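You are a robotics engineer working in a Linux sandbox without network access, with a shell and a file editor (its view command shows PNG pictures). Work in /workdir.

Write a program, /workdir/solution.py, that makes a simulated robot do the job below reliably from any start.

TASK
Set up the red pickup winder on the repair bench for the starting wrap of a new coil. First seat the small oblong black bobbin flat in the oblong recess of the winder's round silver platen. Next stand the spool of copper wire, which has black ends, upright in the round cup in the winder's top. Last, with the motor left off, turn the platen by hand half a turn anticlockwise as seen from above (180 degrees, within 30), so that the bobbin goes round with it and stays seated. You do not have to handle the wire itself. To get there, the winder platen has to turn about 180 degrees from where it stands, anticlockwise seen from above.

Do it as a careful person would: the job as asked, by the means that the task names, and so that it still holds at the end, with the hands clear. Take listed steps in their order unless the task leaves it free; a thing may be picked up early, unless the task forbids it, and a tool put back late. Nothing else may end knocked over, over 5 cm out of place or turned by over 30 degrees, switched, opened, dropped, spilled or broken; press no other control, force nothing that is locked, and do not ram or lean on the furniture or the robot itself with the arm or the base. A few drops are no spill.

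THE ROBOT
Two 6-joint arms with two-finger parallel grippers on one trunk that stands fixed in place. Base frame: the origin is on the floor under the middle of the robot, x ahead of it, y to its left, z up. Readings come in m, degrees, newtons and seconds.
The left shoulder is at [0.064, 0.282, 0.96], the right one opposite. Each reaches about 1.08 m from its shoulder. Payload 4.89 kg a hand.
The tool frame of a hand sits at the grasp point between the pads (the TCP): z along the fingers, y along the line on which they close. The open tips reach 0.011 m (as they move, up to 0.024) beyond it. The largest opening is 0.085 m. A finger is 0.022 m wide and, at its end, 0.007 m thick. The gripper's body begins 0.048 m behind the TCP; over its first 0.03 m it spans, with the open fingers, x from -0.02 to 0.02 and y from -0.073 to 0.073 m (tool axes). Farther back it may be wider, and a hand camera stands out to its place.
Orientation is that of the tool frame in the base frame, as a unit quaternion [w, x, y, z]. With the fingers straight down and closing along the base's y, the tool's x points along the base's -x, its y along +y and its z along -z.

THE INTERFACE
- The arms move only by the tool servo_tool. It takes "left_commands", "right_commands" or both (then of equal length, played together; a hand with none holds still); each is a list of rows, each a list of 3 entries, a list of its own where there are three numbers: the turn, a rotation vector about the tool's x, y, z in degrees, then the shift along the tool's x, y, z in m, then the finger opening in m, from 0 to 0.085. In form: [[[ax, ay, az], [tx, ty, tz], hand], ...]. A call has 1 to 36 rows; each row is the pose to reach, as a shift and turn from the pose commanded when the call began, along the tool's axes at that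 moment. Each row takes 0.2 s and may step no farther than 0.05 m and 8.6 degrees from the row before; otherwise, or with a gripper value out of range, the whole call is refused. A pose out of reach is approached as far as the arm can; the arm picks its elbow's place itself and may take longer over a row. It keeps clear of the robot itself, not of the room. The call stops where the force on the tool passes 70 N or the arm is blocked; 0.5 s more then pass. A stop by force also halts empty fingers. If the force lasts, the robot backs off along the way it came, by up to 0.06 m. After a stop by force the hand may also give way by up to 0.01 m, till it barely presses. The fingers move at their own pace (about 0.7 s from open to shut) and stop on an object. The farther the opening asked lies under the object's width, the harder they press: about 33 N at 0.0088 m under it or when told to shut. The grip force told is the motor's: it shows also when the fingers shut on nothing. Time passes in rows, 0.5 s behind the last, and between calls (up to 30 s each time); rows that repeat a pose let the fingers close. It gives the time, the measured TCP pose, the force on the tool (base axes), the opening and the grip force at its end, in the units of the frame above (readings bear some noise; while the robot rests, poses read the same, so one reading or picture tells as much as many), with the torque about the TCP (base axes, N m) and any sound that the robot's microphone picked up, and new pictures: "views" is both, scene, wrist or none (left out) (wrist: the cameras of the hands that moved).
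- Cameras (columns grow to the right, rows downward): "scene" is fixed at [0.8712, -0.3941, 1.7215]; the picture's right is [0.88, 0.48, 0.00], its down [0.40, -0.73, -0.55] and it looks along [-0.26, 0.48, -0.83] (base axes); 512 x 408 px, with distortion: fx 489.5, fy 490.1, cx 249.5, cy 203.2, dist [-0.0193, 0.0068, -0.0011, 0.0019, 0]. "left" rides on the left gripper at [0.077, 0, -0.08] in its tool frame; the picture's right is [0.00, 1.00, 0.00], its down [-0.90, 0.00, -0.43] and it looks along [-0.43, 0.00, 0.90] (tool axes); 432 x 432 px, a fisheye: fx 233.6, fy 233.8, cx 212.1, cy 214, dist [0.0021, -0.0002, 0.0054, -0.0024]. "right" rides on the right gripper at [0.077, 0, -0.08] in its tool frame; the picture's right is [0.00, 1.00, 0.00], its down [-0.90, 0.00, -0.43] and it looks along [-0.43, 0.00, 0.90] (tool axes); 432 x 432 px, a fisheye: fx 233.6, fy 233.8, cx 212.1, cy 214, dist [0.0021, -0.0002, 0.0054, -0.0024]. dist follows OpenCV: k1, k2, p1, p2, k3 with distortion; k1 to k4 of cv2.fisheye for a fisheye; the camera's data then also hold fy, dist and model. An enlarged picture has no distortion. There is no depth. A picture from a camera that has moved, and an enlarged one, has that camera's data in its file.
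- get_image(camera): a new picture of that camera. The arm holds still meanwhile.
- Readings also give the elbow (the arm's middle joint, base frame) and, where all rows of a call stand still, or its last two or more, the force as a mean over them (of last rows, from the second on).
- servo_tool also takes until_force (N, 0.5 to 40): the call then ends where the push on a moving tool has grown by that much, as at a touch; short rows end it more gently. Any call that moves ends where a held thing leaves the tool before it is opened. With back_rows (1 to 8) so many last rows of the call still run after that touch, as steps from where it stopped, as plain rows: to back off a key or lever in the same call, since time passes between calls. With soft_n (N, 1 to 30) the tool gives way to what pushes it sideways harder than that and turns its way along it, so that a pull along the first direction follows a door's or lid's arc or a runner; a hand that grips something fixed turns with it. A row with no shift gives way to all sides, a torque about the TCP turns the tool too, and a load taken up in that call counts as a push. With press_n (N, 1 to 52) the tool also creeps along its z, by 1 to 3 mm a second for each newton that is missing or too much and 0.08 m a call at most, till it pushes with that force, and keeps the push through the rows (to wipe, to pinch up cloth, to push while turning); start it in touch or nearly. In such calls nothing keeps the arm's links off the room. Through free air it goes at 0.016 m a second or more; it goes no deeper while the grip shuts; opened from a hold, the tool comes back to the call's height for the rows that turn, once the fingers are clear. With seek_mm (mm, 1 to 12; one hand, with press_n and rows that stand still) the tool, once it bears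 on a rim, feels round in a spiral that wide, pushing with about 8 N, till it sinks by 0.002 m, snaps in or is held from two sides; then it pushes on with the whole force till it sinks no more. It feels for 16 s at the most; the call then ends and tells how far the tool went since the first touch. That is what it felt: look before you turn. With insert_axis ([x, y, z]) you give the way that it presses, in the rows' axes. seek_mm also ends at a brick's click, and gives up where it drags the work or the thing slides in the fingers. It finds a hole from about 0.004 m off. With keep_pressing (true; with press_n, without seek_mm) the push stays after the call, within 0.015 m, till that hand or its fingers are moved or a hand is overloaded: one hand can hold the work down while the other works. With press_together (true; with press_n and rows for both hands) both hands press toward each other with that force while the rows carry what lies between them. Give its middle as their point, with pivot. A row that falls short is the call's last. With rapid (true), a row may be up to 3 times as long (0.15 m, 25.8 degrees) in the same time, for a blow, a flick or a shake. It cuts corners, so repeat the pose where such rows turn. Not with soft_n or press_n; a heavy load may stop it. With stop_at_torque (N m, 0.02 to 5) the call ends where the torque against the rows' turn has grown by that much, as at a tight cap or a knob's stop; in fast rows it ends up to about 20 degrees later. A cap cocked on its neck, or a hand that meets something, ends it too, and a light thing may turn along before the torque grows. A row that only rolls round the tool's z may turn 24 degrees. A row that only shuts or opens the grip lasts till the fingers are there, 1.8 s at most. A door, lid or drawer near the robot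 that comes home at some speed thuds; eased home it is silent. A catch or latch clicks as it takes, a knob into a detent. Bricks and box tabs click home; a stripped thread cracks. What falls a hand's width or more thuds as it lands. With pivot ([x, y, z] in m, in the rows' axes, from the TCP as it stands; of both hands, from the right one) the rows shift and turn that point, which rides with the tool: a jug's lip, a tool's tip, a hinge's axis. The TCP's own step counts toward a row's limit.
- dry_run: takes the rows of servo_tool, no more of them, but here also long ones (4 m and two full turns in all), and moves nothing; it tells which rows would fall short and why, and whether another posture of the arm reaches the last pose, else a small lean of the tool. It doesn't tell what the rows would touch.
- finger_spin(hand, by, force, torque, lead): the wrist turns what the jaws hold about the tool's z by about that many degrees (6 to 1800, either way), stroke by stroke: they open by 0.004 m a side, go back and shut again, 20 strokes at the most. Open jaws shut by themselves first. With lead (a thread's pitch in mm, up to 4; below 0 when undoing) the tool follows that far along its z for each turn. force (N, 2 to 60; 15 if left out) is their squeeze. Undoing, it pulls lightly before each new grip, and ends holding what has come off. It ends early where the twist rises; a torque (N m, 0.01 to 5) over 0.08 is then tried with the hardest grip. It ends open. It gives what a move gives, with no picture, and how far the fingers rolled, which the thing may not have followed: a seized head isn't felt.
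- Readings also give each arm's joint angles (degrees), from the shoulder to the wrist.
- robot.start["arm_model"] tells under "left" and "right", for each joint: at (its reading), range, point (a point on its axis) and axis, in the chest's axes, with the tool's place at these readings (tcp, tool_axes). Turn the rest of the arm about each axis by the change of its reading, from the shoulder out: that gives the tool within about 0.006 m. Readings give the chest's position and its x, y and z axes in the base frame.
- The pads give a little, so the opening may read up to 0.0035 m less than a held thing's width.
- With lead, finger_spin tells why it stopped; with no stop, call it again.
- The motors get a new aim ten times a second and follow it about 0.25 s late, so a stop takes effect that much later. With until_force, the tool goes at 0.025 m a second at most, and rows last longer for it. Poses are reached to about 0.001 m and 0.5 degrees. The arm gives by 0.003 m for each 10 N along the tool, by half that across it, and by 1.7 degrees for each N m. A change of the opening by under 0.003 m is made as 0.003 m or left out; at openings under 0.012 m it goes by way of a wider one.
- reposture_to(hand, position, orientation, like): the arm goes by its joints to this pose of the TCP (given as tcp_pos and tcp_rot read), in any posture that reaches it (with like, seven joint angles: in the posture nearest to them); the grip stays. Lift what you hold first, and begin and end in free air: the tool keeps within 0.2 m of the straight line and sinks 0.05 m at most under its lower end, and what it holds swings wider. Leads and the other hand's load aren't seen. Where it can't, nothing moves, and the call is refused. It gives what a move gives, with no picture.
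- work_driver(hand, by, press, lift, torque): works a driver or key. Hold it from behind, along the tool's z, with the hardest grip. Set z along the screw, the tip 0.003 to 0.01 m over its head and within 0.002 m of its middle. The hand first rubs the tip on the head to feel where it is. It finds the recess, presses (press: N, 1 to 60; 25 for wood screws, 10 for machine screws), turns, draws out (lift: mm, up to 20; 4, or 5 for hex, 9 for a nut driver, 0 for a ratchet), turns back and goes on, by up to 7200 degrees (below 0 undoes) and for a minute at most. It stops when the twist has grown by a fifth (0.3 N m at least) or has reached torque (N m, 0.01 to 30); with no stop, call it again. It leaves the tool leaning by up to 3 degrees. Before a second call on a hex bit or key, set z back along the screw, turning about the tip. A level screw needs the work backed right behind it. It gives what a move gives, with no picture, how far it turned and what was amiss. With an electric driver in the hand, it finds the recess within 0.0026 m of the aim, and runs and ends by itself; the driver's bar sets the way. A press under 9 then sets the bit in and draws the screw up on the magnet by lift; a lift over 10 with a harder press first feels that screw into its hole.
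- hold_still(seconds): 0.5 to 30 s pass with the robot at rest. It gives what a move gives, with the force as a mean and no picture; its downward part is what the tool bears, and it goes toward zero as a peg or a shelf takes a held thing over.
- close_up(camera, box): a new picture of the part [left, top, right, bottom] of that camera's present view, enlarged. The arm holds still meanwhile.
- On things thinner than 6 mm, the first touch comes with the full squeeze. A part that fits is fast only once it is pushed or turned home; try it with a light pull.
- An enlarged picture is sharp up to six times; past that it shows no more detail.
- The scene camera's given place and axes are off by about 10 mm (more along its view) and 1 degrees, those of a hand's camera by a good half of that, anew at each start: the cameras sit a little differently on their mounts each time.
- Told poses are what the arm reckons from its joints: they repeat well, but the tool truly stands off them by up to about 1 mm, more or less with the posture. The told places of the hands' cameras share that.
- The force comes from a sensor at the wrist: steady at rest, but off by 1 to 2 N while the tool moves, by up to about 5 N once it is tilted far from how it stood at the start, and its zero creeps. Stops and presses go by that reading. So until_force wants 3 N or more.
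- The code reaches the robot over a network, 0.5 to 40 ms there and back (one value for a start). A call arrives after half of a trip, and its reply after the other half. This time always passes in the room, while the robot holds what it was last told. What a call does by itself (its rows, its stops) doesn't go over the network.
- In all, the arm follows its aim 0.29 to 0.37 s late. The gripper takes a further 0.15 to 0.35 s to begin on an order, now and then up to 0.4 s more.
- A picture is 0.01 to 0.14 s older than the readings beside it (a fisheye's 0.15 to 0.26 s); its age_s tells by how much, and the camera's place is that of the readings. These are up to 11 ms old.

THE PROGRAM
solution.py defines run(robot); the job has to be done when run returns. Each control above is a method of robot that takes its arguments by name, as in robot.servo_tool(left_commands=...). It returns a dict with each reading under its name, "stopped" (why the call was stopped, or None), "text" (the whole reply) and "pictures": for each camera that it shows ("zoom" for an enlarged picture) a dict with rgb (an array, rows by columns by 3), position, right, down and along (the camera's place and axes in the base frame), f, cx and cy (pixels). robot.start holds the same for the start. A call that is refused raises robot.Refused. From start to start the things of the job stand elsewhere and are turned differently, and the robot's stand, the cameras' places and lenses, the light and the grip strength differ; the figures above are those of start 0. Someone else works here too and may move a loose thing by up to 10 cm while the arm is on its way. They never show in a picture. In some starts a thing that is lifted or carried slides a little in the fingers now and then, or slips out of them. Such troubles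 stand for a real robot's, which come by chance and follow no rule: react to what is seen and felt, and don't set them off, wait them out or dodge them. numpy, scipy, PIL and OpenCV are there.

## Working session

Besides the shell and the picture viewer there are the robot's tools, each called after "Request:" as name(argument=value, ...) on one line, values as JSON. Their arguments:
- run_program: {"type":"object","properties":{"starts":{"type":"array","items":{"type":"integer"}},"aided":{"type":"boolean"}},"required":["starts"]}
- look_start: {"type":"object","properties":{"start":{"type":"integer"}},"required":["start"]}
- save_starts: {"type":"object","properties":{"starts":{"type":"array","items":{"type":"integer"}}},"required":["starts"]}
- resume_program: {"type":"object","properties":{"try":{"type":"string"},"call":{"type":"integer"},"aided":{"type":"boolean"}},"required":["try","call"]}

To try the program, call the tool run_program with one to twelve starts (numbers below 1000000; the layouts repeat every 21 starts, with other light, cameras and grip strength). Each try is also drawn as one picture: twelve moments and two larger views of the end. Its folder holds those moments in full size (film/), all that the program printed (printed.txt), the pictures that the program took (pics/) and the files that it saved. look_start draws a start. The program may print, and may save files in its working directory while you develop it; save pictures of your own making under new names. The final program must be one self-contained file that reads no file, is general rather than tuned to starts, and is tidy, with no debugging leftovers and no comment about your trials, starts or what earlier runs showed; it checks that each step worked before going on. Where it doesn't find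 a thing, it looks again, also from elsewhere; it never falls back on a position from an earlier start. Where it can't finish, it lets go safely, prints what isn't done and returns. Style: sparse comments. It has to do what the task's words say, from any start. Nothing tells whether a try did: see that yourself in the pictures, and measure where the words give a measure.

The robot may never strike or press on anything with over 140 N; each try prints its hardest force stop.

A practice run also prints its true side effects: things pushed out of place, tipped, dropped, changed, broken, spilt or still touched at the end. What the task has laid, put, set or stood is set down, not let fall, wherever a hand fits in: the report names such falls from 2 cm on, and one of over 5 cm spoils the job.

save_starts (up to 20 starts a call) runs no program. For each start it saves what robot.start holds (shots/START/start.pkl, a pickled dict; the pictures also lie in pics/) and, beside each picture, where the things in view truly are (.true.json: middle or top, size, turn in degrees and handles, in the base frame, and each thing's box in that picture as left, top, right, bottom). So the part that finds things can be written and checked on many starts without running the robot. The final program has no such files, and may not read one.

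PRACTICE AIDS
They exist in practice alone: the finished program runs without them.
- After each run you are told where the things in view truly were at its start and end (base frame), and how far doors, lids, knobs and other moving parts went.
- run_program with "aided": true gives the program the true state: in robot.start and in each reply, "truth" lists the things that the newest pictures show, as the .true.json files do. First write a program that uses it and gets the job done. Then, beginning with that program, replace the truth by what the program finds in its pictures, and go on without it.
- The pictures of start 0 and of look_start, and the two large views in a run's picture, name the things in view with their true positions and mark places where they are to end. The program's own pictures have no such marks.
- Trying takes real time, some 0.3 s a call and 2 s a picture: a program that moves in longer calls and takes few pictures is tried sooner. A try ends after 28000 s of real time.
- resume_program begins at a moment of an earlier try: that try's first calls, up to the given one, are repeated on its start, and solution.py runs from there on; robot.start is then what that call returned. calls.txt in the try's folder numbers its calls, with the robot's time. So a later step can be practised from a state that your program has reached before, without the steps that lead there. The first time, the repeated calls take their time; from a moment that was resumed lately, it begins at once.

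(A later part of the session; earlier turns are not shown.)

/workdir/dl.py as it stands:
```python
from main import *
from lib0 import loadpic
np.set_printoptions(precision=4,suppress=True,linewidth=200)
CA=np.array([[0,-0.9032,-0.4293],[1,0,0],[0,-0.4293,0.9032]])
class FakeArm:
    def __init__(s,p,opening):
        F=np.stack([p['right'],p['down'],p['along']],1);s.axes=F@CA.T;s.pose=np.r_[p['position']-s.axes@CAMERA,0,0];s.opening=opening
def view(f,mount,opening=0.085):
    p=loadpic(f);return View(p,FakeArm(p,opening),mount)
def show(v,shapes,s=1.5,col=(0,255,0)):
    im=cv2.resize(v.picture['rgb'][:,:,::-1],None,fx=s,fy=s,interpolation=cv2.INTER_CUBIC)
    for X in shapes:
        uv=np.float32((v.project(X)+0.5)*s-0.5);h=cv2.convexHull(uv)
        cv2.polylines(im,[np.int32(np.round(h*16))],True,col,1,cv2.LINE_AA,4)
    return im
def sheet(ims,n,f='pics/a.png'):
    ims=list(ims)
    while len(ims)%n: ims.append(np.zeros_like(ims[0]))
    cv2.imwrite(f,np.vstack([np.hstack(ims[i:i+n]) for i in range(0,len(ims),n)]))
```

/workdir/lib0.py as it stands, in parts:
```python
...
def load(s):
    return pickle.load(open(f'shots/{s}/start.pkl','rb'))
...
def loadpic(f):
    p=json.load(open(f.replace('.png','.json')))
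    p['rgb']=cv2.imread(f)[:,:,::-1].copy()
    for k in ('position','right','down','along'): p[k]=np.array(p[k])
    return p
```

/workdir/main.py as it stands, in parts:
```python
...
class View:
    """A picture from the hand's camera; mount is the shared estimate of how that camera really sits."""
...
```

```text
truly, at the end (base frame, m): pickup bobbin middle [0.579, -0.061, 0.829], turned 108.0 degrees; winder platen recess top [0.85, 0.075, 0.893], turned -90.0 degrees; copper wire spool middle [0.504, -0.158, 0.847], turned -156.0 degrees; winder spool cup top [0.875, -0.075, 0.865], turned -90.0 degrees; winder platen middle [0.85, 0.075, 0.89], turned to -0.0 degrees (shut 0.0, open 360.0); nine volt battery middle [0.621, 0.063, 0.846], turned -90.0 degrees; yellow patch cable middle [0.512, 0.038, 0.823]; nine volt battery middle [0.621, 0.099, 0.846], turned -90.0 degrees; alkaline aa cell middle [0.621, 0.135, 0.848], turned -90.0 degrees; yellow patch cable second jack middle [0.49, 0.16, 0.827], turned -1.0 degrees; yellow patch cable first jack middle [0.535, 0.16, 0.827], turned -1.0 degrees; rechargeable aa cell middle [0.621, 0.171, 0.848], turned -90.0 degrees; six v six valve middle [0.669, 0.149, 0.865], turned -90.0 degrees; wah inductor middle [0.669, 0.062, 0.835], turned -90.0 degrees; two hundred twenty microfarad capacitor middle [0.669, 0.091, 0.837], turned -90.0 degrees; rechargeable aa cell middle [0.621, 0.207, 0.848], turned -90.0 degrees
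truly, parts that move: winder platen turns from 0 (shut) to 360 (open) degrees: -0 at the start, -0 to -0 on the way, -0 at the end; cable tester test button slides from 0 (shut) to 2 (open) mm: -0 at the start, -0 to -0 on the way, -0 at the end; pickup winder reset button slides from 0 (shut) to 2 (open) mm: -0 at the start, -0 to -0 on the way, -0 at the end; pickup winder speed knob turns from 0 (shut) to 270 (open) degrees: 0 at the start, 0 to 0 on the way, 0 at the end; pickup winder run switch turns from -7 (shut) to 7 (open) degrees: -7 at the start, -7 to -7 on the way, -7 at the end; valve tester test button slides from 0 (shut) to 2 (open) mm: -0 at the start, -0 to -0 on the way, -0 at the end

start 7: the program ran to its end; ended at 163 s after 88 calls; force stops 0; side effects: none; picture: runs/011_start7/film.png
truly, at the start (base frame, m): pickup bobbin middle [0.384, 0.186, 0.829], turned -91.0 degrees; winder platen recess top [0.9, 0.075, 0.893], turned -90.0 degrees; copper wire spool middle [0.41, 0.006, 0.847], turned -153.0 degrees; winder spool cup top [0.925, -0.075, 0.865], turned -90.0 degrees; winder platen middle [0.9, 0.075, 0.89], turned to -0.0 degrees (shut 0.0, open 360.0); yellow patch cable middle [0.562, 0.038, 0.823]; cable tester test button middle [0.658, 0.282, 0.868], slid to -0.0 (shut 0.0, open 0.002); pickup winder run switch middle [0.815, -0.095, 0.885], turned to -7.0 degrees (shut -7.0, open 7.0); green patch cable middle [0.562, 0.289, 0.823]; nine volt battery middle [0.671, 0.063, 0.846], turned -90.0 degrees; green patch cable second jack middle [0.54, 0.41, 0.827], turned -179.0 degrees; green patch cable first jack middle [0.585, 0.41, 0.827], turned 0.0 degrees; pickup winder speed knob middle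 [0.82, -0.025, 0.888], turned to 0.0 degrees (shut 0.0, open 270.0); yellow patch cable second jack middle [0.54, 0.16, 0.827], turned -1.0 degrees; nine volt battery middle [0.671, 0.099, 0.846], turned -90.0 degrees; component tester test button middle [0.622, 0.46, 0.851], slid to -0.0 (shut 0.0, open 0.002)
truly, at the end (base frame, m): pickup bobbin middle [0.9, 0.075, 0.902], turned 89.0 degrees; winder platen recess top [0.9, 0.075, 0.893], turned 88.0 degrees; copper wire spool middle [0.925, -0.075, 0.892], turned -142.0 degrees; winder spool cup top [0.925, -0.075, 0.865], turned -90.0 degrees; winder platen middle [0.9, 0.075, 0.89], turned to 178.4 degrees (shut 0.0, open 360.0); cable tester test button middle [0.658, 0.282, 0.868], slid to -0.0 (shut 0.0, open 0.002); rechargeable aa cell middle [0.671, 0.207, 0.848], turned -90.0 degrees; yellow patch cable second jack middle [0.54, 0.16, 0.827], turned -1.0 degrees; rechargeable aa cell middle [0.671, 0.171, 0.848], turned -90.0 degrees; yellow patch cable first jack middle [0.585, 0.16, 0.827], turned -1.0 degrees; alkaline aa cell middle [0.671, 0.135, 0.848], turned -90.0 degrees; green patch cable middle [0.562, 0.289, 0.823]; six v six valve middle [0.719, 0.149, 0.865], turned -90.0 degrees; el eighty-four valve middle [0.719, 0.178, 0.86], turned -90.0 degrees; nine volt battery middle [0.671, 0.099, 0.846], turned -90.0 degrees; twelve ax seven valve middle [0.719, 0.207, 0.85], turned -90.0 degrees
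truly, parts that move: winder platen turns from 0 (shut) to 360 (open) degrees: -0 at the start, -0.1 to 178.6 on the way, 178.4 at the end; cable tester test button slides from 0 (shut) to 2 (open) mm: -0 at the start, -0 to -0 on the way, -0 at the end; pickup winder run switch turns from -7 (shut) to 7 (open) degrees: -7 at the start, -7 to -7 on the way, -7 at the end; pickup winder speed knob turns from 0 (shut) to 270 (open) degrees: 0 at the start, 0 to 0 on the way, 0 at the end; component tester test button slides from 0 (shut) to 2 (open) mm: -0 at the start, -0 to -0 on the way, -0 at the end; component tester clamp lever turns from 0 (shut) to 70 (open) degrees: 0 at the start, 0 to 0 on the way, 0 at the end; pickup winder reset button slides from 0 (shut) to 2 (open) mm: -0 at the start, -0 to -0 on the way, -0 at the end; valve tester test button slides from 0 (shut) to 2 (open) mm: -0 at the start, -0 to -0 on the way, -0 at the end

start 8: the program ran to its end; ended at 166 s after 89 calls; force stops 0; side effects: none; picture: runs/011_start8/film.png
truly, at the start (base frame, m): pickup bobbin middle [0.412, 0.146, 0.829], turned 108.0 degrees; winder platen recess top [0.9, 0.025, 0.893], turned -90.0 degrees; copper wire spool middle [0.351, -0.198, 0.847], turned -42.0 degrees; winder spool cup top [0.925, -0.125, 0.865], turned -90.0 degrees; winder platen middle [0.9, 0.025, 0.89], turned to -0.0 degrees (shut 0.0, open 360.0); cable tester test button middle [0.658, 0.232, 0.868], slid to -0.0 (shut 0.0, open 0.002); green patch cable middle [0.562, 0.239, 0.823]; rechargeable aa cell middle [0.671, 0.157, 0.848], turned -90.0 degrees; yellow patch cable second jack middle [0.54, 0.11, 0.827], turned -1.0 degrees; rechargeable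 aa cell middle [0.671, 0.121, 0.848], turned -90.0 degrees; yellow patch cable first jack middle [0.585, 0.11, 0.827], turned -1.0 degrees; alkaline aa cell middle [0.671, 0.085, 0.848], turned -90.0 degrees; cable tester middle [0.68, 0.27, 0.842], turned -90.0 degrees; el eighty-four valve middle [0.719, 0.128, 0.86], turned -90.0 degrees; six v six valve middle [0.719, 0.099, 0.865], turned -90.0 degrees; twelve ax seven valve middle [0.719, 0.157, 0.85], turned -90.0 degrees
truly, at the end (base frame, m): pickup bobbin middle [0.9, 0.024, 0.902], turned 89.0 degrees; winder platen recess top [0.9, 0.025, 0.893], turned 88.0 degrees; copper wire spool middle [0.925, -0.125, 0.892], turned -12.0 degrees; winder spool cup top [0.925, -0.125, 0.865], turned -90.0 degrees; winder platen middle [0.9, 0.025, 0.89], turned to 178.3 degrees (shut 0.0, open 360.0); cable tester test button middle [0.658, 0.232, 0.868], slid to -0.0 (shut 0.0, open 0.002); green patch cable middle [0.562, 0.239, 0.823]; rechargeable aa cell middle [0.671, 0.157, 0.848], turned -90.0 degrees; rechargeable aa cell middle [0.671, 0.121, 0.848], turned -90.0 degrees; yellow patch cable second jack middle [0.54, 0.11, 0.827], turned -1.0 degrees; yellow patch cable first jack middle [0.585, 0.11, 0.827], turned -1.0 degrees; cable tester middle [0.68, 0.27, 0.842], turned -90.0 degrees; alkaline aa cell middle [0.671, 0.085, 0.848], turned -90.0 degrees; el eighty-four valve middle [0.719, 0.128, 0.86], turned -90.0 degrees; twelve ax seven valve middle [0.719, 0.157, 0.85], turned -90.0 degrees; six v six valve middle [0.719, 0.099, 0.865], turned -90.0 degrees
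truly, parts that move: winder platen turns from 0 (shut) to 360 (open) degrees: -0 at the start, -0.1 to 178.3 on the way, 178.3 at the end; cable tester test button slides from 0 (shut) to 2 (open) mm: -0 at the start, -0 to -0 on the way, -0 at the end; pickup winder reset button slides from 0 (shut) to 2 (open) mm: -0 at the start, -0 to -0 on the way, -0 at the end; pickup winder speed knob turns from 0 (shut) to 270 (open) degrees: 0 at the start, 0 to 0 on the way, 0 at the end; pickup winder run switch turns from -7 (shut) to 7 (open) degrees: -7 at the start, -7 to -7 on the way, -7 at the end; valve tester test button slides from 0 (shut) to 2 (open) mm: -0 at the start, -0 to -0 on the way, -0 at the end; valve tester needle turns from 0 (shut) to 84 (open) degrees: 0 at the start, 0 to 0 on the way, 0 at the end

start 9: the program ran to its end; ended at 163 s after 88 calls; force stops 0; side effects: none; picture: runs/011_start9/film.png
truly, at the start (base frame, m): pickup bobbin middle [0.321, -0.115, 0.829], turned -67.0 degrees; winder platen recess top [0.85, 0.025, 0.893], turned -90.0 degrees; copper wire spool middle [0.422, 0.051, 0.847], turned 43.0 degrees; winder spool cup top [0.875, -0.125, 0.865], turned -90.0 degrees; winder platen middle [0.85, 0.025, 0.89], turned to -0.0 degrees (shut 0.0, open 360.0); pickup winder run switch middle [0.765, -0.145, 0.885], turned to -7.0 degrees (shut -7.0, open 7.0); yellow patch cable second jack middle [0.49, 0.11, 0.827], turned -1.0 degrees; cable tester test button middle [0.608, 0.232, 0.868], slid to -0.0 (shut 0.0, open 0.002); yellow patch cable first jack middle [0.535, 0.11, 0.827], turned -1.0 degrees; rechargeable aa cell middle [0.621, 0.121, 0.848], turned -90.0 degrees; rechargeable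 aa cell middle [0.621, 0.157, 0.848], turned -90.0 degrees; alkaline aa cell middle [0.621, 0.085, 0.848], turned -90.0 degrees; green patch cable middle [0.512, 0.239, 0.823]; pickup winder speed knob middle [0.77, -0.075, 0.888], turned to 0.0 degrees (shut 0.0, open 270.0); nine volt battery middle [0.621, 0.049, 0.846], turned -90.0 degrees; six v six valve middle [0.669, 0.099, 0.865], turned -90.0 degrees
truly, at the end (base frame, m): pickup bobbin middle [0.85, 0.025, 0.902], turned -90.0 degrees; winder platen recess top [0.85, 0.025, 0.893], turned 90.0 degrees; copper wire spool middle [0.875, -0.125, 0.892], turned 58.0 degrees; winder spool cup top [0.875, -0.125, 0.865], turned -90.0 degrees; winder platen middle [0.85, 0.025, 0.89], turned to 180.4 degrees (shut 0.0, open 360.0); cable tester test button middle [0.608, 0.232, 0.868], slid to -0.0 (shut 0.0, open 0.002); rechargeable aa cell middle [0.621, 0.157, 0.848], turned -90.0 degrees; rechargeable aa cell middle [0.621, 0.121, 0.848], turned -90.0 degrees; cable tester middle [0.63, 0.27, 0.842], turned -90.0 degrees; el eighty-four valve middle [0.669, 0.128, 0.86], turned -90.0 degrees; green patch cable middle [0.512, 0.239, 0.823]; twelve ax seven valve middle [0.669, 0.157, 0.85], turned -90.0 degrees; six v six valve middle [0.669, 0.099, 0.865], turned -90.0 degrees; alkaline aa cell middle [0.621, 0.085, 0.848], turned -90.0 degrees; yellow patch cable first jack middle [0.535, 0.11, 0.827], turned -1.0 degrees; yellow patch cable second jack middle [0.49, 0.11, 0.827], turned -1.0 degrees
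truly, parts that move: winder platen turns from 0 (shut) to 360 (open) degrees: -0 at the start, -0 to 180.4 on the way, 180.4 at the end; pickup winder run switch turns from -7 (shut) to 7 (open) degrees: -7 at the start, -7 to -7 on the way, -7 at the end; cable tester test button slides from 0 (shut) to 2 (open) mm: -0 at the start, -0 to -0 on the way, -0 at the end; pickup winder speed knob turns from 0 (shut) to 270 (open) degrees: 0 at the start, 0 to 0 on the way, 0 at the end; pickup winder reset button slides from 0 (shut) to 2 (open) mm: -0 at the start, -0 to -0 on the way, -0 at the end; valve tester test button slides from 0 (shut) to 2 (open) mm: -0 at the start, -0 to -0 on the way, -0 at the end; valve tester needle turns from 0 (shut) to 84 (open) degrees: 0 at the start, 0 to 0 on the way, 0 at the end

start 10: the program ran to its end; ended at 162 s after 88 calls; force stops 0; side effects: none; picture: runs/011_start10/film.png
truly, at the start (base frame, m): pickup bobbin middle [0.393, 0.261, 0.829], turned 160.0 degrees; winder platen recess top [0.85, 0.075, 0.893], turned -90.0 degrees; copper wire spool middle [0.226, 0.039, 0.847], turned -166.0 degrees; winder spool cup top [0.875, -0.075, 0.865], turned -90.0 degrees; winder platen middle [0.85, 0.075, 0.89], turned to -0.0 degrees (shut 0.0, open 360.0); component tester clamp lever middle [0.655, 0.435, 0.88], turned to 0.0 degrees (shut 0.0, open 70.0); cable tester test button middle [0.608, 0.282, 0.868], slid to -0.0 (shut 0.0, open 0.002); component tester test button middle [0.572, 0.46, 0.851], slid to -0.0 (shut 0.0, open 0.002); cable tester middle [0.63, 0.32, 0.842], turned -90.0 degrees; green patch cable first jack middle [0.535, 0.41, 0.827], turned -1.0 degrees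; green patch cable second jack middle [0.49, 0.41, 0.827], turned -179.0 degrees; component tester middle [0.61, 0.46, 0.834], turned -90.0 degrees; green patch cable middle [0.512, 0.289, 0.823]; rechargeable aa cell middle [0.621, 0.207, 0.848], turned -90.0 degrees; valve tester type knob middle [0.795, 0.36, 0.898], turned to 0.0 degrees (shut 0.0, open 270.0); valve tester power switch middle [0.795, 0.43, 0.895], turned to -7.0 degrees (shut -7.0, open 7.0)
truly, at the end (base frame, m): pickup bobbin middle [0.849, 0.075, 0.902], turned 87.0 degrees; winder platen recess top [0.85, 0.075, 0.893], turned 87.0 degrees; copper wire spool middle [0.876, -0.075, 0.892], turned -76.0 degrees; winder spool cup top [0.875, -0.075, 0.865], turned -90.0 degrees; winder platen middle [0.85, 0.075, 0.89], turned to 176.7 degrees (shut 0.0, open 360.0); cable tester test button middle [0.608, 0.282, 0.868], slid to -0.0 (shut 0.0, open 0.002); rechargeable aa cell middle [0.621, 0.207, 0.848], turned -90.0 degrees; rechargeable aa cell middle [0.621, 0.171, 0.848], turned -90.0 degrees; alkaline aa cell middle [0.621, 0.135, 0.848], turned -90.0 degrees; six v six valve middle [0.669, 0.149, 0.865], turned -90.0 degrees; el eighty-four valve middle [0.669, 0.178, 0.86], turned -90.0 degrees; yellow patch cable first jack middle [0.535, 0.16, 0.827], turned -1.0 degrees; twelve ax seven valve middle [0.669, 0.207, 0.85], turned -90.0 degrees; nine volt battery middle [0.621, 0.099, 0.846], turned -90.0 degrees; yellow patch cable second jack middle [0.49, 0.16, 0.827], turned -1.0 degrees; green patch cable middle [0.512, 0.289, 0.823]
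truly, parts that move: winder platen turns from 0 (shut) to 360 (open) degrees: -0 at the start, -0.1 to 176.8 on the way, 176.7 at the end; component tester clamp lever turns from 0 (shut) to 70 (open) degrees: 0 at the start, 0 to 0 on the way, 0 at the end; cable tester test button slides from 0 (shut) to 2 (open) mm: -0 at the start, -0 to -0 on the way, -0 at the end; component tester test button slides from 0 (shut) to 2 (open) mm: -0 at the start, -0 to -0 on the way, -0 at the end; valve tester type knob turns from 0 (shut) to 270 (open) degrees: 0 at the start, 0 to 0 on the way, 0 at the end; valve tester power switch turns from -7 (shut) to 7 (open) degrees: -7 at the start, -7 to -7 on the way, -7 at the end; pickup winder reset button slides from 0 (shut) to 2 (open) mm: -0 at the start, -0 to -0 on the way, -0 at the end; pickup winder speed knob turns from 0 (shut) to 270 (open) degrees: 0 at the start, 0 to 0 on the way, 0 at the end

start 11: the program ran to its end; ended at 166 s after 88 calls; force stops 0; side effects: none; picture: runs/011_start11/film.png
truly, at the start (base frame, m): pickup bobbin middle [0.312, 0.158, 0.829], turned 141.0 degrees; winder platen recess top [0.85, 0.075, 0.893], turned -90.0 degrees; copper wire spool middle [0.356, -0.116, 0.847], turned 58.0 degrees; winder spool cup top [0.875, -0.075, 0.865], turned -90.0 degrees; winder platen middle [0.85, 0.075, 0.89], turned to -0.0 degrees (shut 0.0, open 360.0); cable tester test button middle [0.608, 0.282, 0.868], slid to -0.0 (shut 0.0, open 0.002); rechargeable aa cell middle [0.621, 0.207, 0.848], turned -90.0 degrees; rechargeable aa cell middle [0.621, 0.171, 0.848], turned -90.0 degrees; alkaline aa cell middle [0.621, 0.135, 0.848], turned -90.0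 degrees; green patch cable middle [0.512, 0.289, 0.823]; yellow patch cable first jack middle [0.535, 0.16, 0.827], turned -1.0 degrees; yellow patch cable second jack middle [0.49, 0.16, 0.827], turned -1.0 degrees; el eighty-four valve middle [0.669, 0.178, 0.86], turned -90.0 degrees; six v six valve middle [0.669, 0.149, 0.865], turned -90.0 degrees; cable tester middle [0.63, 0.32, 0.842], turned -90.0 degrees; twelve ax seven valve middle [0.669, 0.207, 0.85], turned -90.0 degrees
truly, at the end (base frame, m): pickup bobbin middle [0.85, 0.075, 0.902], turned 89.0 degrees; winder platen recess top [0.85, 0.075, 0.893], turned 89.0 degrees; copper wire spool middle [0.875, -0.075, 0.892], turned 72.0 degrees; winder spool cup top [0.875, -0.075, 0.865], turned -90.0 degrees; winder platen middle [0.85, 0.075, 0.89], turned to 178.9 degrees (shut 0.0, open 360.0); cable tester test button middle [0.608, 0.282, 0.868], slid to -0.0 (shut 0.0, open 0.002); rechargeable aa cell middle [0.621, 0.207, 0.848], turned -90.0 degrees; rechargeable aa cell middle [0.621, 0.171, 0.848], turned -90.0 degrees; alkaline aa cell middle [0.621, 0.135, 0.848], turned -90.0 degrees; six v six valve middle [0.669, 0.149, 0.865], turned -90.0 degrees; el eighty-four valve middle [0.669, 0.178, 0.86], turned -90.0 degrees; yellow patch cable first jack middle [0.535, 0.16, 0.827], turned -1.0 degrees; twelve ax seven valve middle [0.669, 0.207, 0.85], turned -90.0 degrees; nine volt battery middle [0.621, 0.099, 0.846], turned -90.0 degrees; yellow patch cable second jack middle [0.49, 0.16, 0.827], turned -1.0 degrees; green patch cable middle [0.512, 0.289, 0.823]
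truly, parts that move: winder platen turns from 0 (shut) to 360 (open) degrees: -0 at the start, -0.3 to 179.1 on the way, 178.9 at the end; cable tester test button slides from 0 (shut) to 2 (open) mm: -0 at the start, -0 to -0 on the way, -0 at the end; pickup winder reset button slides from 0 (shut) to 2 (open) mm: -0 at the start, -0 to -0 on the way, -0 at the end; pickup winder speed knob turns from 0 (shut) to 270 (open) degrees: 0 at the start, 0 to 0 on the way, 0 at the end; pickup winder run switch turns from -7 (shut) to 7 (open) degrees: -7 at the start, -7 to -7 on the way, -7 at the end; valve tester test button slides from 0 (shut) to 2 (open) mm: -0 at the start, -0 to -0 on the way, -0 at the end

start 12: the program ran to its end; ended at 40 s after 22 calls; force stops 0; side effects: none; picture: runs/011_start12/film.png
truly, at the start (base frame, m): pickup bobbin middle [0.466, -0.134, 0.829], turned 136.0 degrees; winder platen recess top [0.9, 0.075, 0.893], turned -90.0 degrees; copper wire spool middle [0.469, -0.016, 0.847], turned -8.0 degrees; winder spool cup top [0.925, -0.075, 0.865], turned -90.0 degrees; winder platen middle [0.9, 0.075, 0.89], turned to -0.0 degrees (shut 0.0, open 360.0); cable tester test button middle [0.658, 0.282, 0.868], slid to -0.0 (shut 0.0, open 0.002); yellow patch cable second jack middle [0.54, 0.16, 0.827], turned -1.0 degrees; rechargeable aa cell middle [0.671, 0.207, 0.848], turned -90.0 degrees; yellow patch cable first jack middle [0.585, 0.16, 0.827], turned -1.0 degrees; green patch cable middle [0.562, 0.289, 0.823]; rechargeable aa cell middle [0.671, 0.171, 0.848], turned -90.0 degrees; alkaline aa cell middle [0.671, 0.135, 0.848], turned -90.0 degrees; yellow patch cable middle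 [0.562, 0.038, 0.823]; six v six valve middle [0.719, 0.149, 0.865], turned -90.0 degrees; el eighty-four valve middle [0.719, 0.178, 0.86], turned -90.0 degrees; pickup winder run switch middle [0.815, -0.095, 0.885], turned to -7.0 degrees (shut -7.0, open 7.0)
truly, at the end (base frame, m): pickup bobbin middle [0.466, -0.134, 0.829], turned 136.0 degrees; winder platen recess top [0.9, 0.075, 0.893], turned -90.0 degrees; copper wire spool middle [0.469, -0.016, 0.847], turned -8.0 degrees; winder spool cup top [0.925, -0.075, 0.865], turned -90.0 degrees; winder platen middle [0.9, 0.075, 0.89], turned to -0.0 degrees (shut 0.0, open 360.0); yellow patch cable middle [0.562, 0.038, 0.823]; yellow patch cable second jack middle [0.54, 0.16, 0.827], turned -1.0 degrees; yellow patch cable first jack middle [0.585, 0.16, 0.827], turned -1.0 degrees; nine volt battery middle [0.671, 0.063, 0.846], turned -90.0 degrees; nine volt battery middle [0.671, 0.099, 0.846], turned -90.0 degrees; alkaline aa cell middle [0.671, 0.135, 0.848], turned -90.0 degrees; rechargeable aa cell middle [0.671, 0.171, 0.848], turned -90.0 degrees; six v six valve middle [0.719, 0.149, 0.865], turned -90.0 degrees; rechargeable aa cell middle [0.671, 0.207, 0.848], turned -90.0 degrees; two hundred twenty microfarad capacitor middle [0.719, 0.091, 0.837], turned -90.0 degrees; wah inductor middle [0.719, 0.062, 0.835], turned -90.0 degrees
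truly, parts that move: winder platen turns from 0 (shut) to 360 (open) degrees: -0 at the start, -0 to -0 on the way, -0 at the end; cable tester test button slides from 0 (shut) to 2 (open) mm: -0 at the start, -0 to -0 on the way, -0 at the end; pickup winder run switch turns from -7 (shut) to 7 (open) degrees: -7 at the start, -7 to -7 on the way, -7 at the end; pickup winder reset button slides from 0 (shut) to 2 (open) mm: -0 at the start, -0 to -0 on the way, -0 at the end; pickup winder speed knob turns from 0 (shut) to 270 (open) degrees: 0 at the start, 0 to 0 on the way, 0 at the end; valve tester test button slides from 0 (shut) to 2 (open) mm: -0 at the start, -0 to -0 on the way, -0 at the end

start 13: the program ran to its end; ended at 160 s after 88 calls; force stops 0; side effects: none; picture: runs/011_start13/film.png
truly, at the start (base frame, m): pickup bobbin middle [0.387, 0.223, 0.829], turned 42.0 degrees; winder platen recess top [0.95, 0.125, 0.893], turned -90.0 degrees; copper wire spool middle [0.381, -0.109, 0.847], turned -172.0 degrees; winder spool cup top [0.975, -0.025, 0.865], turned -90.0 degrees; winder platen middle [0.95, 0.125, 0.89], turned to -0.0 degrees (shut 0.0, open 360.0); yellow patch cable second jack middle [0.59, 0.21, 0.827], turned -1.0 degrees; yellow patch cable first jack middle [0.635, 0.21, 0.827], turned -1.0 degrees; green patch cable middle [0.612, 0.339, 0.823]; cable tester test button middle [0.708, 0.332, 0.868], slid to -0.0 (shut 0.0, open 0.002); rechargeable aa cell middle [0.721, 0.257, 0.848], turned -90.0 degrees; rechargeable aa cell middle [0.721, 0.221, 0.848], turned -90.0 degrees; alkaline aa cell middle [0.721, 0.185, 0.848], turned -90.0 degrees; yellow patch cable middle [0.612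, 0.088, 0.823]; green patch cable second jack middle [0.59, 0.46, 0.827], turned -179.0 degrees; nine volt battery middle [0.721, 0.149, 0.846], turned -90.0 degrees; six v six valve middle [0.769, 0.199, 0.865], turned -90.0 degrees
truly, at the end (base frame, m): pickup bobbin middle [0.949, 0.124, 0.902], turned -91.0 degrees; winder platen recess top [0.95, 0.125, 0.893], turned 89.0 degrees; copper wire spool middle [0.974, -0.025, 0.892], turned -157.0 degrees; winder spool cup top [0.975, -0.025, 0.865], turned -90.0 degrees; winder platen middle [0.95, 0.125, 0.89], turned to 179.3 degrees (shut 0.0, open 360.0); yellow patch cable second jack middle [0.59, 0.21, 0.827], turned -1.0 degrees; yellow patch cable first jack middle [0.635, 0.21, 0.827], turned -1.0 degrees; alkaline aa cell middle [0.721, 0.185, 0.848], turned -90.0 degrees; rechargeable aa cell middle [0.721, 0.221, 0.848], turned -90.0 degrees; yellow patch cable middle [0.612, 0.088, 0.823]; cable tester test button middle [0.708, 0.332, 0.868], slid to -0.0 (shut 0.0, open 0.002); rechargeable aa cell middle [0.721, 0.257, 0.848], turned -90.0 degrees; nine volt battery middle [0.721, 0.149, 0.846], turned -90.0 degrees; green patch cable middle [0.612, 0.339, 0.823]; nine volt battery middle [0.721, 0.113, 0.846], turned -90.0 degrees; six v six valve middle [0.769, 0.199, 0.865], turned -90.0 degrees
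truly, parts that move: winder platen turns from 0 (shut) to 360 (open) degrees: -0 at the start, -0 to 179.5 on the way, 179.3 at the end; cable tester test button slides from 0 (shut) to 2 (open) mm: -0 at the start, -0 to -0 on the way, -0 at the end; pickup winder reset button slides from 0 (shut) to 2 (open) mm: -0 at the start, -0 to -0 on the way, -0 at the end; pickup winder speed knob turns from 0 (shut) to 270 (open) degrees: 0 at the start, 0 to 0 on the way, 0 at the end; pickup winder run switch turns from -7 (shut) to 7 (open) degrees: -7 at the start, -7 to -7 on the way, -7 at the end; valve tester test button slides from 0 (shut) to 2 (open) mm: -0 at the start, -0 to -0 on the way, -0 at the end; repair bench right drawer slides from 0 (shut) to 352 (open) mm: 0 at the start, 0 to 0 on the way, 0 at the end

start 14: the program ran to its end; ended at 106 s after 64 calls; force stops 0; side effects: coil wire was dropped, not set down; copper wire spool was let fall 6 cm into its place; picture: runs/011_start14/film.png
truly, at the start (base frame, m): pickup bobbin middle [0.365, 0.025, 0.829], turned -159.0 degrees; winder platen recess top [0.9, 0.075, 0.893], turned -90.0 degrees; copper wire spool middle [0.525, -0.097, 0.847], turned -145.0 degrees; winder spool cup top [0.925, -0.075, 0.865], turned -90.0 degrees; winder platen middle [0.9, 0.075, 0.89], turned to -0.0 degrees (shut 0.0, open 360.0); cable tester test button middle [0.658, 0.282, 0.868], slid to -0.0 (shut 0.0, open 0.002); yellow patch cable second jack middle [0.54, 0.16, 0.827], turned -1.0 degrees; yellow patch cable first jack middle [0.585, 0.16, 0.827], turned -1.0 degrees; green patch cable middle [0.562, 0.289, 0.823]; rechargeable aa cell middle [0.671, 0.207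, 0.848], turned -90.0 degrees; rechargeable aa cell middle [0.671, 0.171, 0.848], turned -90.0 degrees; alkaline aa cell middle [0.671, 0.135, 0.848], turned -90.0 degrees; nine volt battery middle [0.671, 0.099, 0.846], turned -90.0 degrees; el eighty-four valve middle [0.719, 0.178, 0.86], turned -90.0 degrees; six v six valve middle [0.719, 0.149, 0.865], turned -90.0 degrees; cable tester middle [0.68, 0.32, 0.842], turned -90.0 degrees
truly, at the end (base frame, m): pickup bobbin middle [0.9, 0.075, 0.902], turned -90.0 degrees; winder platen recess top [0.9, 0.075, 0.893], turned -90.0 degrees; copper wire spool middle [0.809, -0.185, 0.847], turned -127.0 degrees; winder platen middle [0.9, 0.075, 0.89], turned to 0.1 degrees (shut 0.0, open 360.0); yellow patch cable middle [0.562, 0.038, 0.823]; yellow patch cable second jack middle [0.54, 0.16, 0.827], turned -1.0 degrees; nine volt battery middle [0.671, 0.063, 0.846], turned -90.0 degrees; yellow patch cable first jack middle [0.585, 0.16, 0.827], turned -1.0 degrees; nine volt battery middle [0.671, 0.099, 0.846], turned -90.0 degrees; alkaline aa cell middle [0.671, 0.135, 0.848], turned -90.0 degrees; rechargeable aa cell middle [0.671, 0.171, 0.848], turned -90.0 degrees; six v six valve middle [0.719, 0.149, 0.865], turned -90.0 degrees; rechargeable aa cell middle [0.671, 0.207, 0.848], turned -90.0 degrees; two hundred twenty microfarad capacitor middle [0.719, 0.091, 0.837], turned -90.0 degrees; wah inductor middle [0.719, 0.062, 0.835], turned -90.0 degrees; four hundred seventy microfarad capacitor middle [0.719, 0.12, 0.837], turned -90.0 degrees
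truly, parts that move: winder platen turns from 0 (shut) to 360 (open) degrees: -0 at the start, -0 to 0.1 on the way, 0.1 at the end; cable tester test button slides from 0 (shut) to 2 (open) mm: -0 at the start, -0 to -0 on the way, -0 at the end; pickup winder reset button slides from 0 (shut) to 2 (open) mm: -0 at the start, -0 to -0 on the way, -0 at the end; pickup winder speed knob turns from 0 (shut) to 270 (open) degrees: 0 at the start, 0 to 0 on the way, 0 at the end; pickup winder run switch turns from -7 (shut) to 7 (open) degrees: -7 at the start, -7 to -7 on the way, -7 at the end; valve tester test button slides from 0 (shut) to 2 (open) mm: -0 at the start, -0 to -0 on the way, -0 at the end
```

```bash
cd /workdir; for d in runs/011_*; do echo == $d; grep -v -e 'over ' -e 'changed by as much' -e touch -e mount -e ' shut ' -e placed $d/out.txt | sed 's/pickup //;s/copper wire //' | cut -c1-200; done
```

```text
== runs/011_start10
bobbin grasp [  0.4055   0.2564   0.8548 160.      55.    ] 0.016337287129116453
    lifted bobbin rel [ 12.7   0.4 -25.2] dyaw 0.1 tilt 0 open 0.016 c [0.393 0.26  0.851]
    carried bobbin rel [ 12.6  -0.3 -26.1] dyaw -0.1 tilt 0 open 0.016 c [0.85  0.076 0.933]
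    down bobbin rel [ 12.2  -0.5 -26. ] dyaw -0.1 tilt 0 open 0.016 c [0.851 0.075 0.902]
spool grasp [  0.226   0.039   0.866 225.     50.   ] 0.02834463562557079
    lifted spool rel [  0.6  -0.6 -20. ] dyaw -31.0 tilt 0 open 0.0532 c [0.225 0.039 0.868]
    carried spool rel [ -0.7  -0.1 -19.8] dyaw -30.9 tilt 0 open 0.0532 c [ 0.874 -0.076  0.925]
    down spool rel [ -1.1  -0.6 -20.2] dyaw -31.0 tilt 0 open 0.0532 c [ 0.875 -0.075  0.892]
platen 87.3
platen 176.7
== runs/011_start11
bobbin grasp [  0.3224   0.1496   0.8548 141.      55.    ] 0.03423425095141666
    lifted bobbin rel [ 13.2   0.1 -25.8] dyaw -0.4 tilt 1 open 0.0159 c [0.312 0.158 0.851]
    carried bobbin rel [ 13.8   0.1 -25.8] dyaw -0.1 tilt 1 open 0.0159 c [0.85  0.075 0.933]
    down bobbin rel [ 13.7   0.1 -25.7] dyaw 0.0 tilt 1 open 0.0159 c [0.85  0.075 0.902]
spool grasp [  0.356  -0.116   0.866 300.     50.   ] 0.03282751849495211
    lifted spool rel [ -0.4   0.8 -18.3] dyaw -63.0 tilt 1 open 0.0528 c [ 0.356 -0.116  0.87 ]
    carried spool rel [ -0.1   0.1 -18.4] dyaw -63.0 tilt 1 open 0.0528 c [ 0.875 -0.074  0.928]
    down spool rel [ -0.6   0.4 -18.8] dyaw -62.9 tilt 1 open 0.0528 c [ 0.875 -0.075  0.892]
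platen 87.5
platen 178.9
== runs/011_start12
bobbin grasp [  0.4564  -0.1247   0.8548 316.      55.    ] -1.0
TROUBLE no grasp
== runs/011_start13
bobbin grasp [  0.3969   0.2319   0.8548 222.      55.    ] 0.03423425095141666
    lifted bobbin rel [ 13.6   0.3 -25.2] dyaw -0.0 tilt 0 open 0.016 c [0.387 0.223 0.851]
    carried bobbin rel [ 14.1  -0.3 -26. ] dyaw 0.2 tilt 1 open 0.016 c [0.949 0.122 0.93 ]
    down bobbin rel [ 13.4   0.5 -25.8] dyaw 0.3 tilt 0 open 0.016 c [0.951 0.126 0.902]
spool grasp [  0.381  -0.109   0.866 300.     50.   ] 0.04009294072258128
    lifted spool rel [ -0.7  -0.2 -18.8] dyaw 68.1 tilt 0 open 0.0532 c [ 0.38  -0.109  0.869]
    carried spool rel [ -0.9  -0.3 -19.1] dyaw 67.7 tilt 0 open 0.0532 c [ 0.974 -0.022  0.928]
    down spool rel [ -0.7   0.  -19.1] dyaw 67.6 tilt 0 open 0.0532 c [ 0.974 -0.025  0.892]
platen 88.5
platen 179.3
== runs/011_start14
bobbin grasp [   0.3775    0.0298    0.8548 -159.       55.    ] 0.03423425095141666
    lifted bobbin rel [ 13.7   0.4 -25.9] dyaw -0.2 tilt 0 open 0.0161 c [0.365 0.025 0.851]
    carried bobbin rel [ 13.2   0.3 -27.1] dyaw 0.1 tilt 1 open 0.0161 c [0.9   0.073 0.933]
    down bobbin rel [ 13.3   0.3 -27.9] dyaw 0.2 tilt 0 open 0.0161 c [0.9   0.075 0.902]
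spool grasp [  0.525  -0.097   0.866 300.     50.   ] 0.040871476323452026
    lifted spool rel [  0.3   0.3 -18.5] dyaw -83.6 tilt 0 open 0.0532 c [ 0.526 -0.097  0.869]
  [58] stop: stopped in row 14 (left hand): the held thing left the tool; the commanded pose is now the measured one
    carried spool rel [  15.3  -21.4 -117.3] dyaw -78.4 tilt 0 open 0.0067 c [ 0.809 -0.185  0.847]
LOST taken
    lost spool rel [  15.4  -21.4 -117.2] dyaw -78.4 tilt 0 open 0.0852 c [ 0.809 -0.185  0.847]
spool grasp [  0.809  -0.185   0.866 300.     50.   ] -0.011598354353730033
TROUBLE no grasp
== runs/011_start3
bobbin grasp [  0.3374  -0.0846   0.8548 225.      55.    ] 0.03423425095141666
    lifted bobbin rel [ 13.3  -0.1 -24.9] dyaw 0.2 tilt 0 open 0.0161 c [ 0.328 -0.094  0.851]
    carried bobbin rel [ 13.8  -0.4 -25.6] dyaw 0.9 tilt 0 open 0.0161 c [0.849 0.077 0.934]
    down bobbin rel [ 13.8  -0.6 -25.5] dyaw 0.7 tilt 0 open 0.0161 c [0.85  0.075 0.902]
spool grasp [  0.617  -0.073   0.866 315.     50.   ] 0.012134973087663356
    lifted spool rel [  0.   -0.6 -18.4] dyaw -14.0 tilt 0 open 0.0532 c [ 0.617 -0.073  0.869]
    carried spool rel [ -0.5  -0.1 -19.3] dyaw -14.0 tilt 0 open 0.0532 c [ 0.875 -0.074  0.927]
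    down spool rel [  0.    0.  -18.9] dyaw -14.0 tilt 0 open 0.0532 c [ 0.875 -0.076  0.892]
platen 86.3
platen 179.1
== runs/011_start4
bobbin grasp [  0.3546   0.0819   0.8548 115.      55.    ] 0.03423425095141666
    lifted bobbin rel [ 13.2  -0.2 -25.7] dyaw 0.0 tilt 0 open 0.0159 c [0.349 0.094 0.851]
    carried bobbin rel [ 12.1  -0.2 -28.6] dyaw -0.1 tilt 1 open 0.0159 c [0.9   0.076 0.932]
    down bobbin rel [ 12.   -0.2 -29.2] dyaw -0.0 tilt 1 open 0.0159 c [0.9   0.075 0.902]
spool grasp [ 0.712 -0.046  0.866 45.    50.   ] 0.02991378455127118
    lifted spool rel [ -0.2  -0.1 -18.6] dyaw -49.0 tilt 0 open 0.0533 c [ 0.712 -0.046  0.869]
  [58] stop: stopped in row 8 (left hand): the held thing left the tool; the commanded pose is now the measured one
    carried spool rel [ -7.  -66.7 -70.1] dyaw -61.9 tilt 0 open 0.0 c [ 0.666 -0.023  0.847]
LOST taken
    lost spool rel [ -6.7 -66.7 -70.3] dyaw -61.8 tilt 0 open 0.0851 c [ 0.666 -0.023  0.847]
spool grasp [ 0.666 -0.023  0.866 90.    50.   ] 0.02435800562539768
    lifted spool rel [  0.4  -0.5 -19.2] dyaw -76.1 tilt 0 open 0.0533 c [ 0.667 -0.023  0.869]
    carried spool rel [  0.4   0.4 -23.2] dyaw -79.9 tilt 1 open 0.0529 c [ 0.925 -0.076  0.924]
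    down spool rel [  0.2   0.2 -23.2] dyaw -79.9 tilt 0 open 0.0529 c [ 0.924 -0.075  0.892]
platen 89.3
platen 180.3
== runs/011_start5
bobbin grasp [   0.3837    0.2741    0.8548 -162.       55.    ] 0.03423425095141666
    lifted bobbin rel [ 13.2   0.3 -26.3] dyaw -0.2 tilt 0 open 0.0158 c [0.371 0.27  0.851]
    carried bobbin rel [ 12.8  -0.2 -25.8] dyaw 0.0 tilt 1 open 0.0158 c [0.9   0.123 0.93 ]
    down bobbin rel [ 13.2   0.1 -26.1] dyaw 0.2 tilt 0 open 0.0158 c [0.9   0.126 0.902]
spool grasp [  0.448  -0.06    0.866 300.     50.   ] 0.052925442435894275
    lifted spool rel [ -0.3   0.5 -19.3] dyaw -7.7 tilt 0 open 0.0528 c [ 0.448 -0.06   0.869]
    carried spool rel [ -0.    0.1 -19.6] dyaw -7.9 tilt 0 open 0.0528 c [ 0.925 -0.024  0.925]
    down spool rel [  0.   -0.1 -19.3] dyaw -7.9 tilt 0 open 0.0528 c [ 0.925 -0.025  0.892]
platen 87.7
platen 177.9
== runs/011_start6
bobbin grasp [  0.5749  -0.0483   0.8548 288.      55.    ] -0.009291363181233886
TROUBLE no grasp
== runs/011_start7
bobbin grasp [  0.3842   0.1993   0.8548 -91.      55.    ] 0.025851424136554335
    lifted bobbin rel [ 13.4  -0.7 -25.6] dyaw 0.0 tilt 1 open 0.016 c [0.383 0.186 0.851]
    carried bobbin rel [ 13.1   0.1 -25.7] dyaw -0.1 tilt 1 open 0.016 c [0.901 0.076 0.93 ]
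    down bobbin rel [ 13.1   0.7 -25. ] dyaw -0.0 tilt 1 open 0.016 c [0.9   0.075 0.902]
spool grasp [  0.41    0.006   0.866 300.     50.   ] 0.026990218056958185
    lifted spool rel [  0.3   1.2 -40.1] dyaw 84.7 tilt 0 open 0.0536 c [0.411 0.006 0.848]
    carried spool rel [  1.5   0.5 -39.9] dyaw 83.0 tilt 2 open 0.0531 c [ 0.926 -0.076  0.905]
    down spool rel [  2.    0.8 -40. ] dyaw 83.1 tilt 2 open 0.0531 c [ 0.925 -0.076  0.893]
platen 87.5
platen 178.4
== runs/011_start8
bobbin grasp [  0.4161   0.1333   0.8548 108.      55.    ] 0.03423425095141666
    lifted bobbin rel [ 13.9  -0.  -25.5] dyaw 0.4 tilt 0 open 0.016 c [0.411 0.146 0.851]
    carried bobbin rel [ 15.3  -0.3 -28.1] dyaw -0.2 tilt 1 open 0.016 c [0.9   0.024 0.931]
    down bobbin rel [ 15.5  -0.7 -27.7] dyaw -0.3 tilt 0 open 0.016 c [0.9   0.025 0.902]
spool grasp [  0.351  -0.198   0.866 285.     50.   ] 0.05128529789763196
    lifted spool rel [ -0.5  -1.2 -19.9] dyaw 33.5 tilt 1 open 0.0532 c [ 0.35  -0.198  0.868]
    carried spool rel [  0.1  -1.4 -19.5] dyaw 32.8 tilt 0 open 0.0532 c [ 0.924 -0.124  0.927]
    down spool rel [ -0.4  -1.2 -19.8] dyaw 32.7 tilt 0 open 0.0532 c [ 0.925 -0.125  0.892]
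platen 88.3
platen 178.3
== runs/011_start9
bobbin grasp [  0.3262  -0.1273   0.8548 113.      55.    ] 0.03423425095141666
    lifted bobbin rel [ 13.   -0.2 -25.8] dyaw -0.1 tilt 0 open 0.016 c [ 0.321 -0.115  0.851]
    carried bobbin rel [ 12.9   0.8 -25.5] dyaw 0.0 tilt 0 open 0.016 c [0.851 0.024 0.934]
    down bobbin rel [ 12.8   0.5 -25.4] dyaw -0.1 tilt 0 open 0.016 c [0.85  0.025 0.902]
spool grasp [  0.422   0.051   0.866 300.     50.   ] 0.030131017250063993
    lifted spool rel [ -1.    0.1 -18.8] dyaw -77.0 tilt 0 open 0.0532 c [0.422 0.052 0.869]
    carried spool rel [ -0.6   0.6 -18.5] dyaw -76.7 tilt 0 open 0.0532 c [ 0.874 -0.125  0.928]
    down spool rel [ -0.6  -0.2 -19. ] dyaw -76.8 tilt 0 open 0.0532 c [ 0.875 -0.125  0.892]
platen 89.0
platen 180.4
```

```bash
cd /workdir; cat >> dl.py <<'EOF'
import pickle,glob
B,S='pickup bobbin','copper wire spool'
class LA:
    def __init__(s,r): s.pose,s.axes,s.opening=r['pose'],r['axes'],r['opening']
def recs(pattern,calibrated=True):
    for d in sorted(glob.glob(pattern),key=lambda d:(d.split('_')[0],int(d.split('start')[1]))):
        try: L=pickle.load(open(d+'/log.pkl','rb'))
        except FileNotFoundError: continue
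        m=L['mount'].copy() if calibrated else np.zeros(6)
        for r in L['log']:
            r['dir']=d;r['mount']=m
        yield d,L['log']
def V(r): return View(loadpic('%s/pics/%03d_left.png'%(r['dir'],r['n'])),LA(r),r['mount'])
def tP(log): 
    for r in log[::-1]:
        if 'winder platen recess' in r['truth']: return np.array(r['truth']['winder platen recess']['top'])
EOF
python3 - <<'EOF'
from dl import *
for tag,f in (('survey0','a'),('cup','b')):
    ims=[]
    for d,log in recs('runs/01[01]_*'):
        r=[r for r in log if r['tag']==tag][0];ims.append(show(V(r),[],1.0))
    sheet(ims[:12],4,f'pics/{f}.png')
EOF
```

```text
Traceback (most recent call last):
  File "<stdin>", line 5, in <module>
  File "/workdir/dl.py", line 32, in V
    def V(r): return View(loadpic('%s/pics/%03d_left.png'%(r['dir'],r['n'])),LA(r),r['mount'])
                          ~~~~~~~^^^^^^^^^^^^^^^^^^^^^^^^^^^^^^^^^^^^^^^^^^^
  File "/workdir/lib0.py", line 30, in loadpic
    p=json.load(open(f.replace('.png','.json')))
                ~~~~^^^^^^^^^^^^^^^^^^^^^^^^^^^
FileNotFoundError: [Errno 2] No such file or directory: 'runs/010_start1/pics/003_left.json'
```

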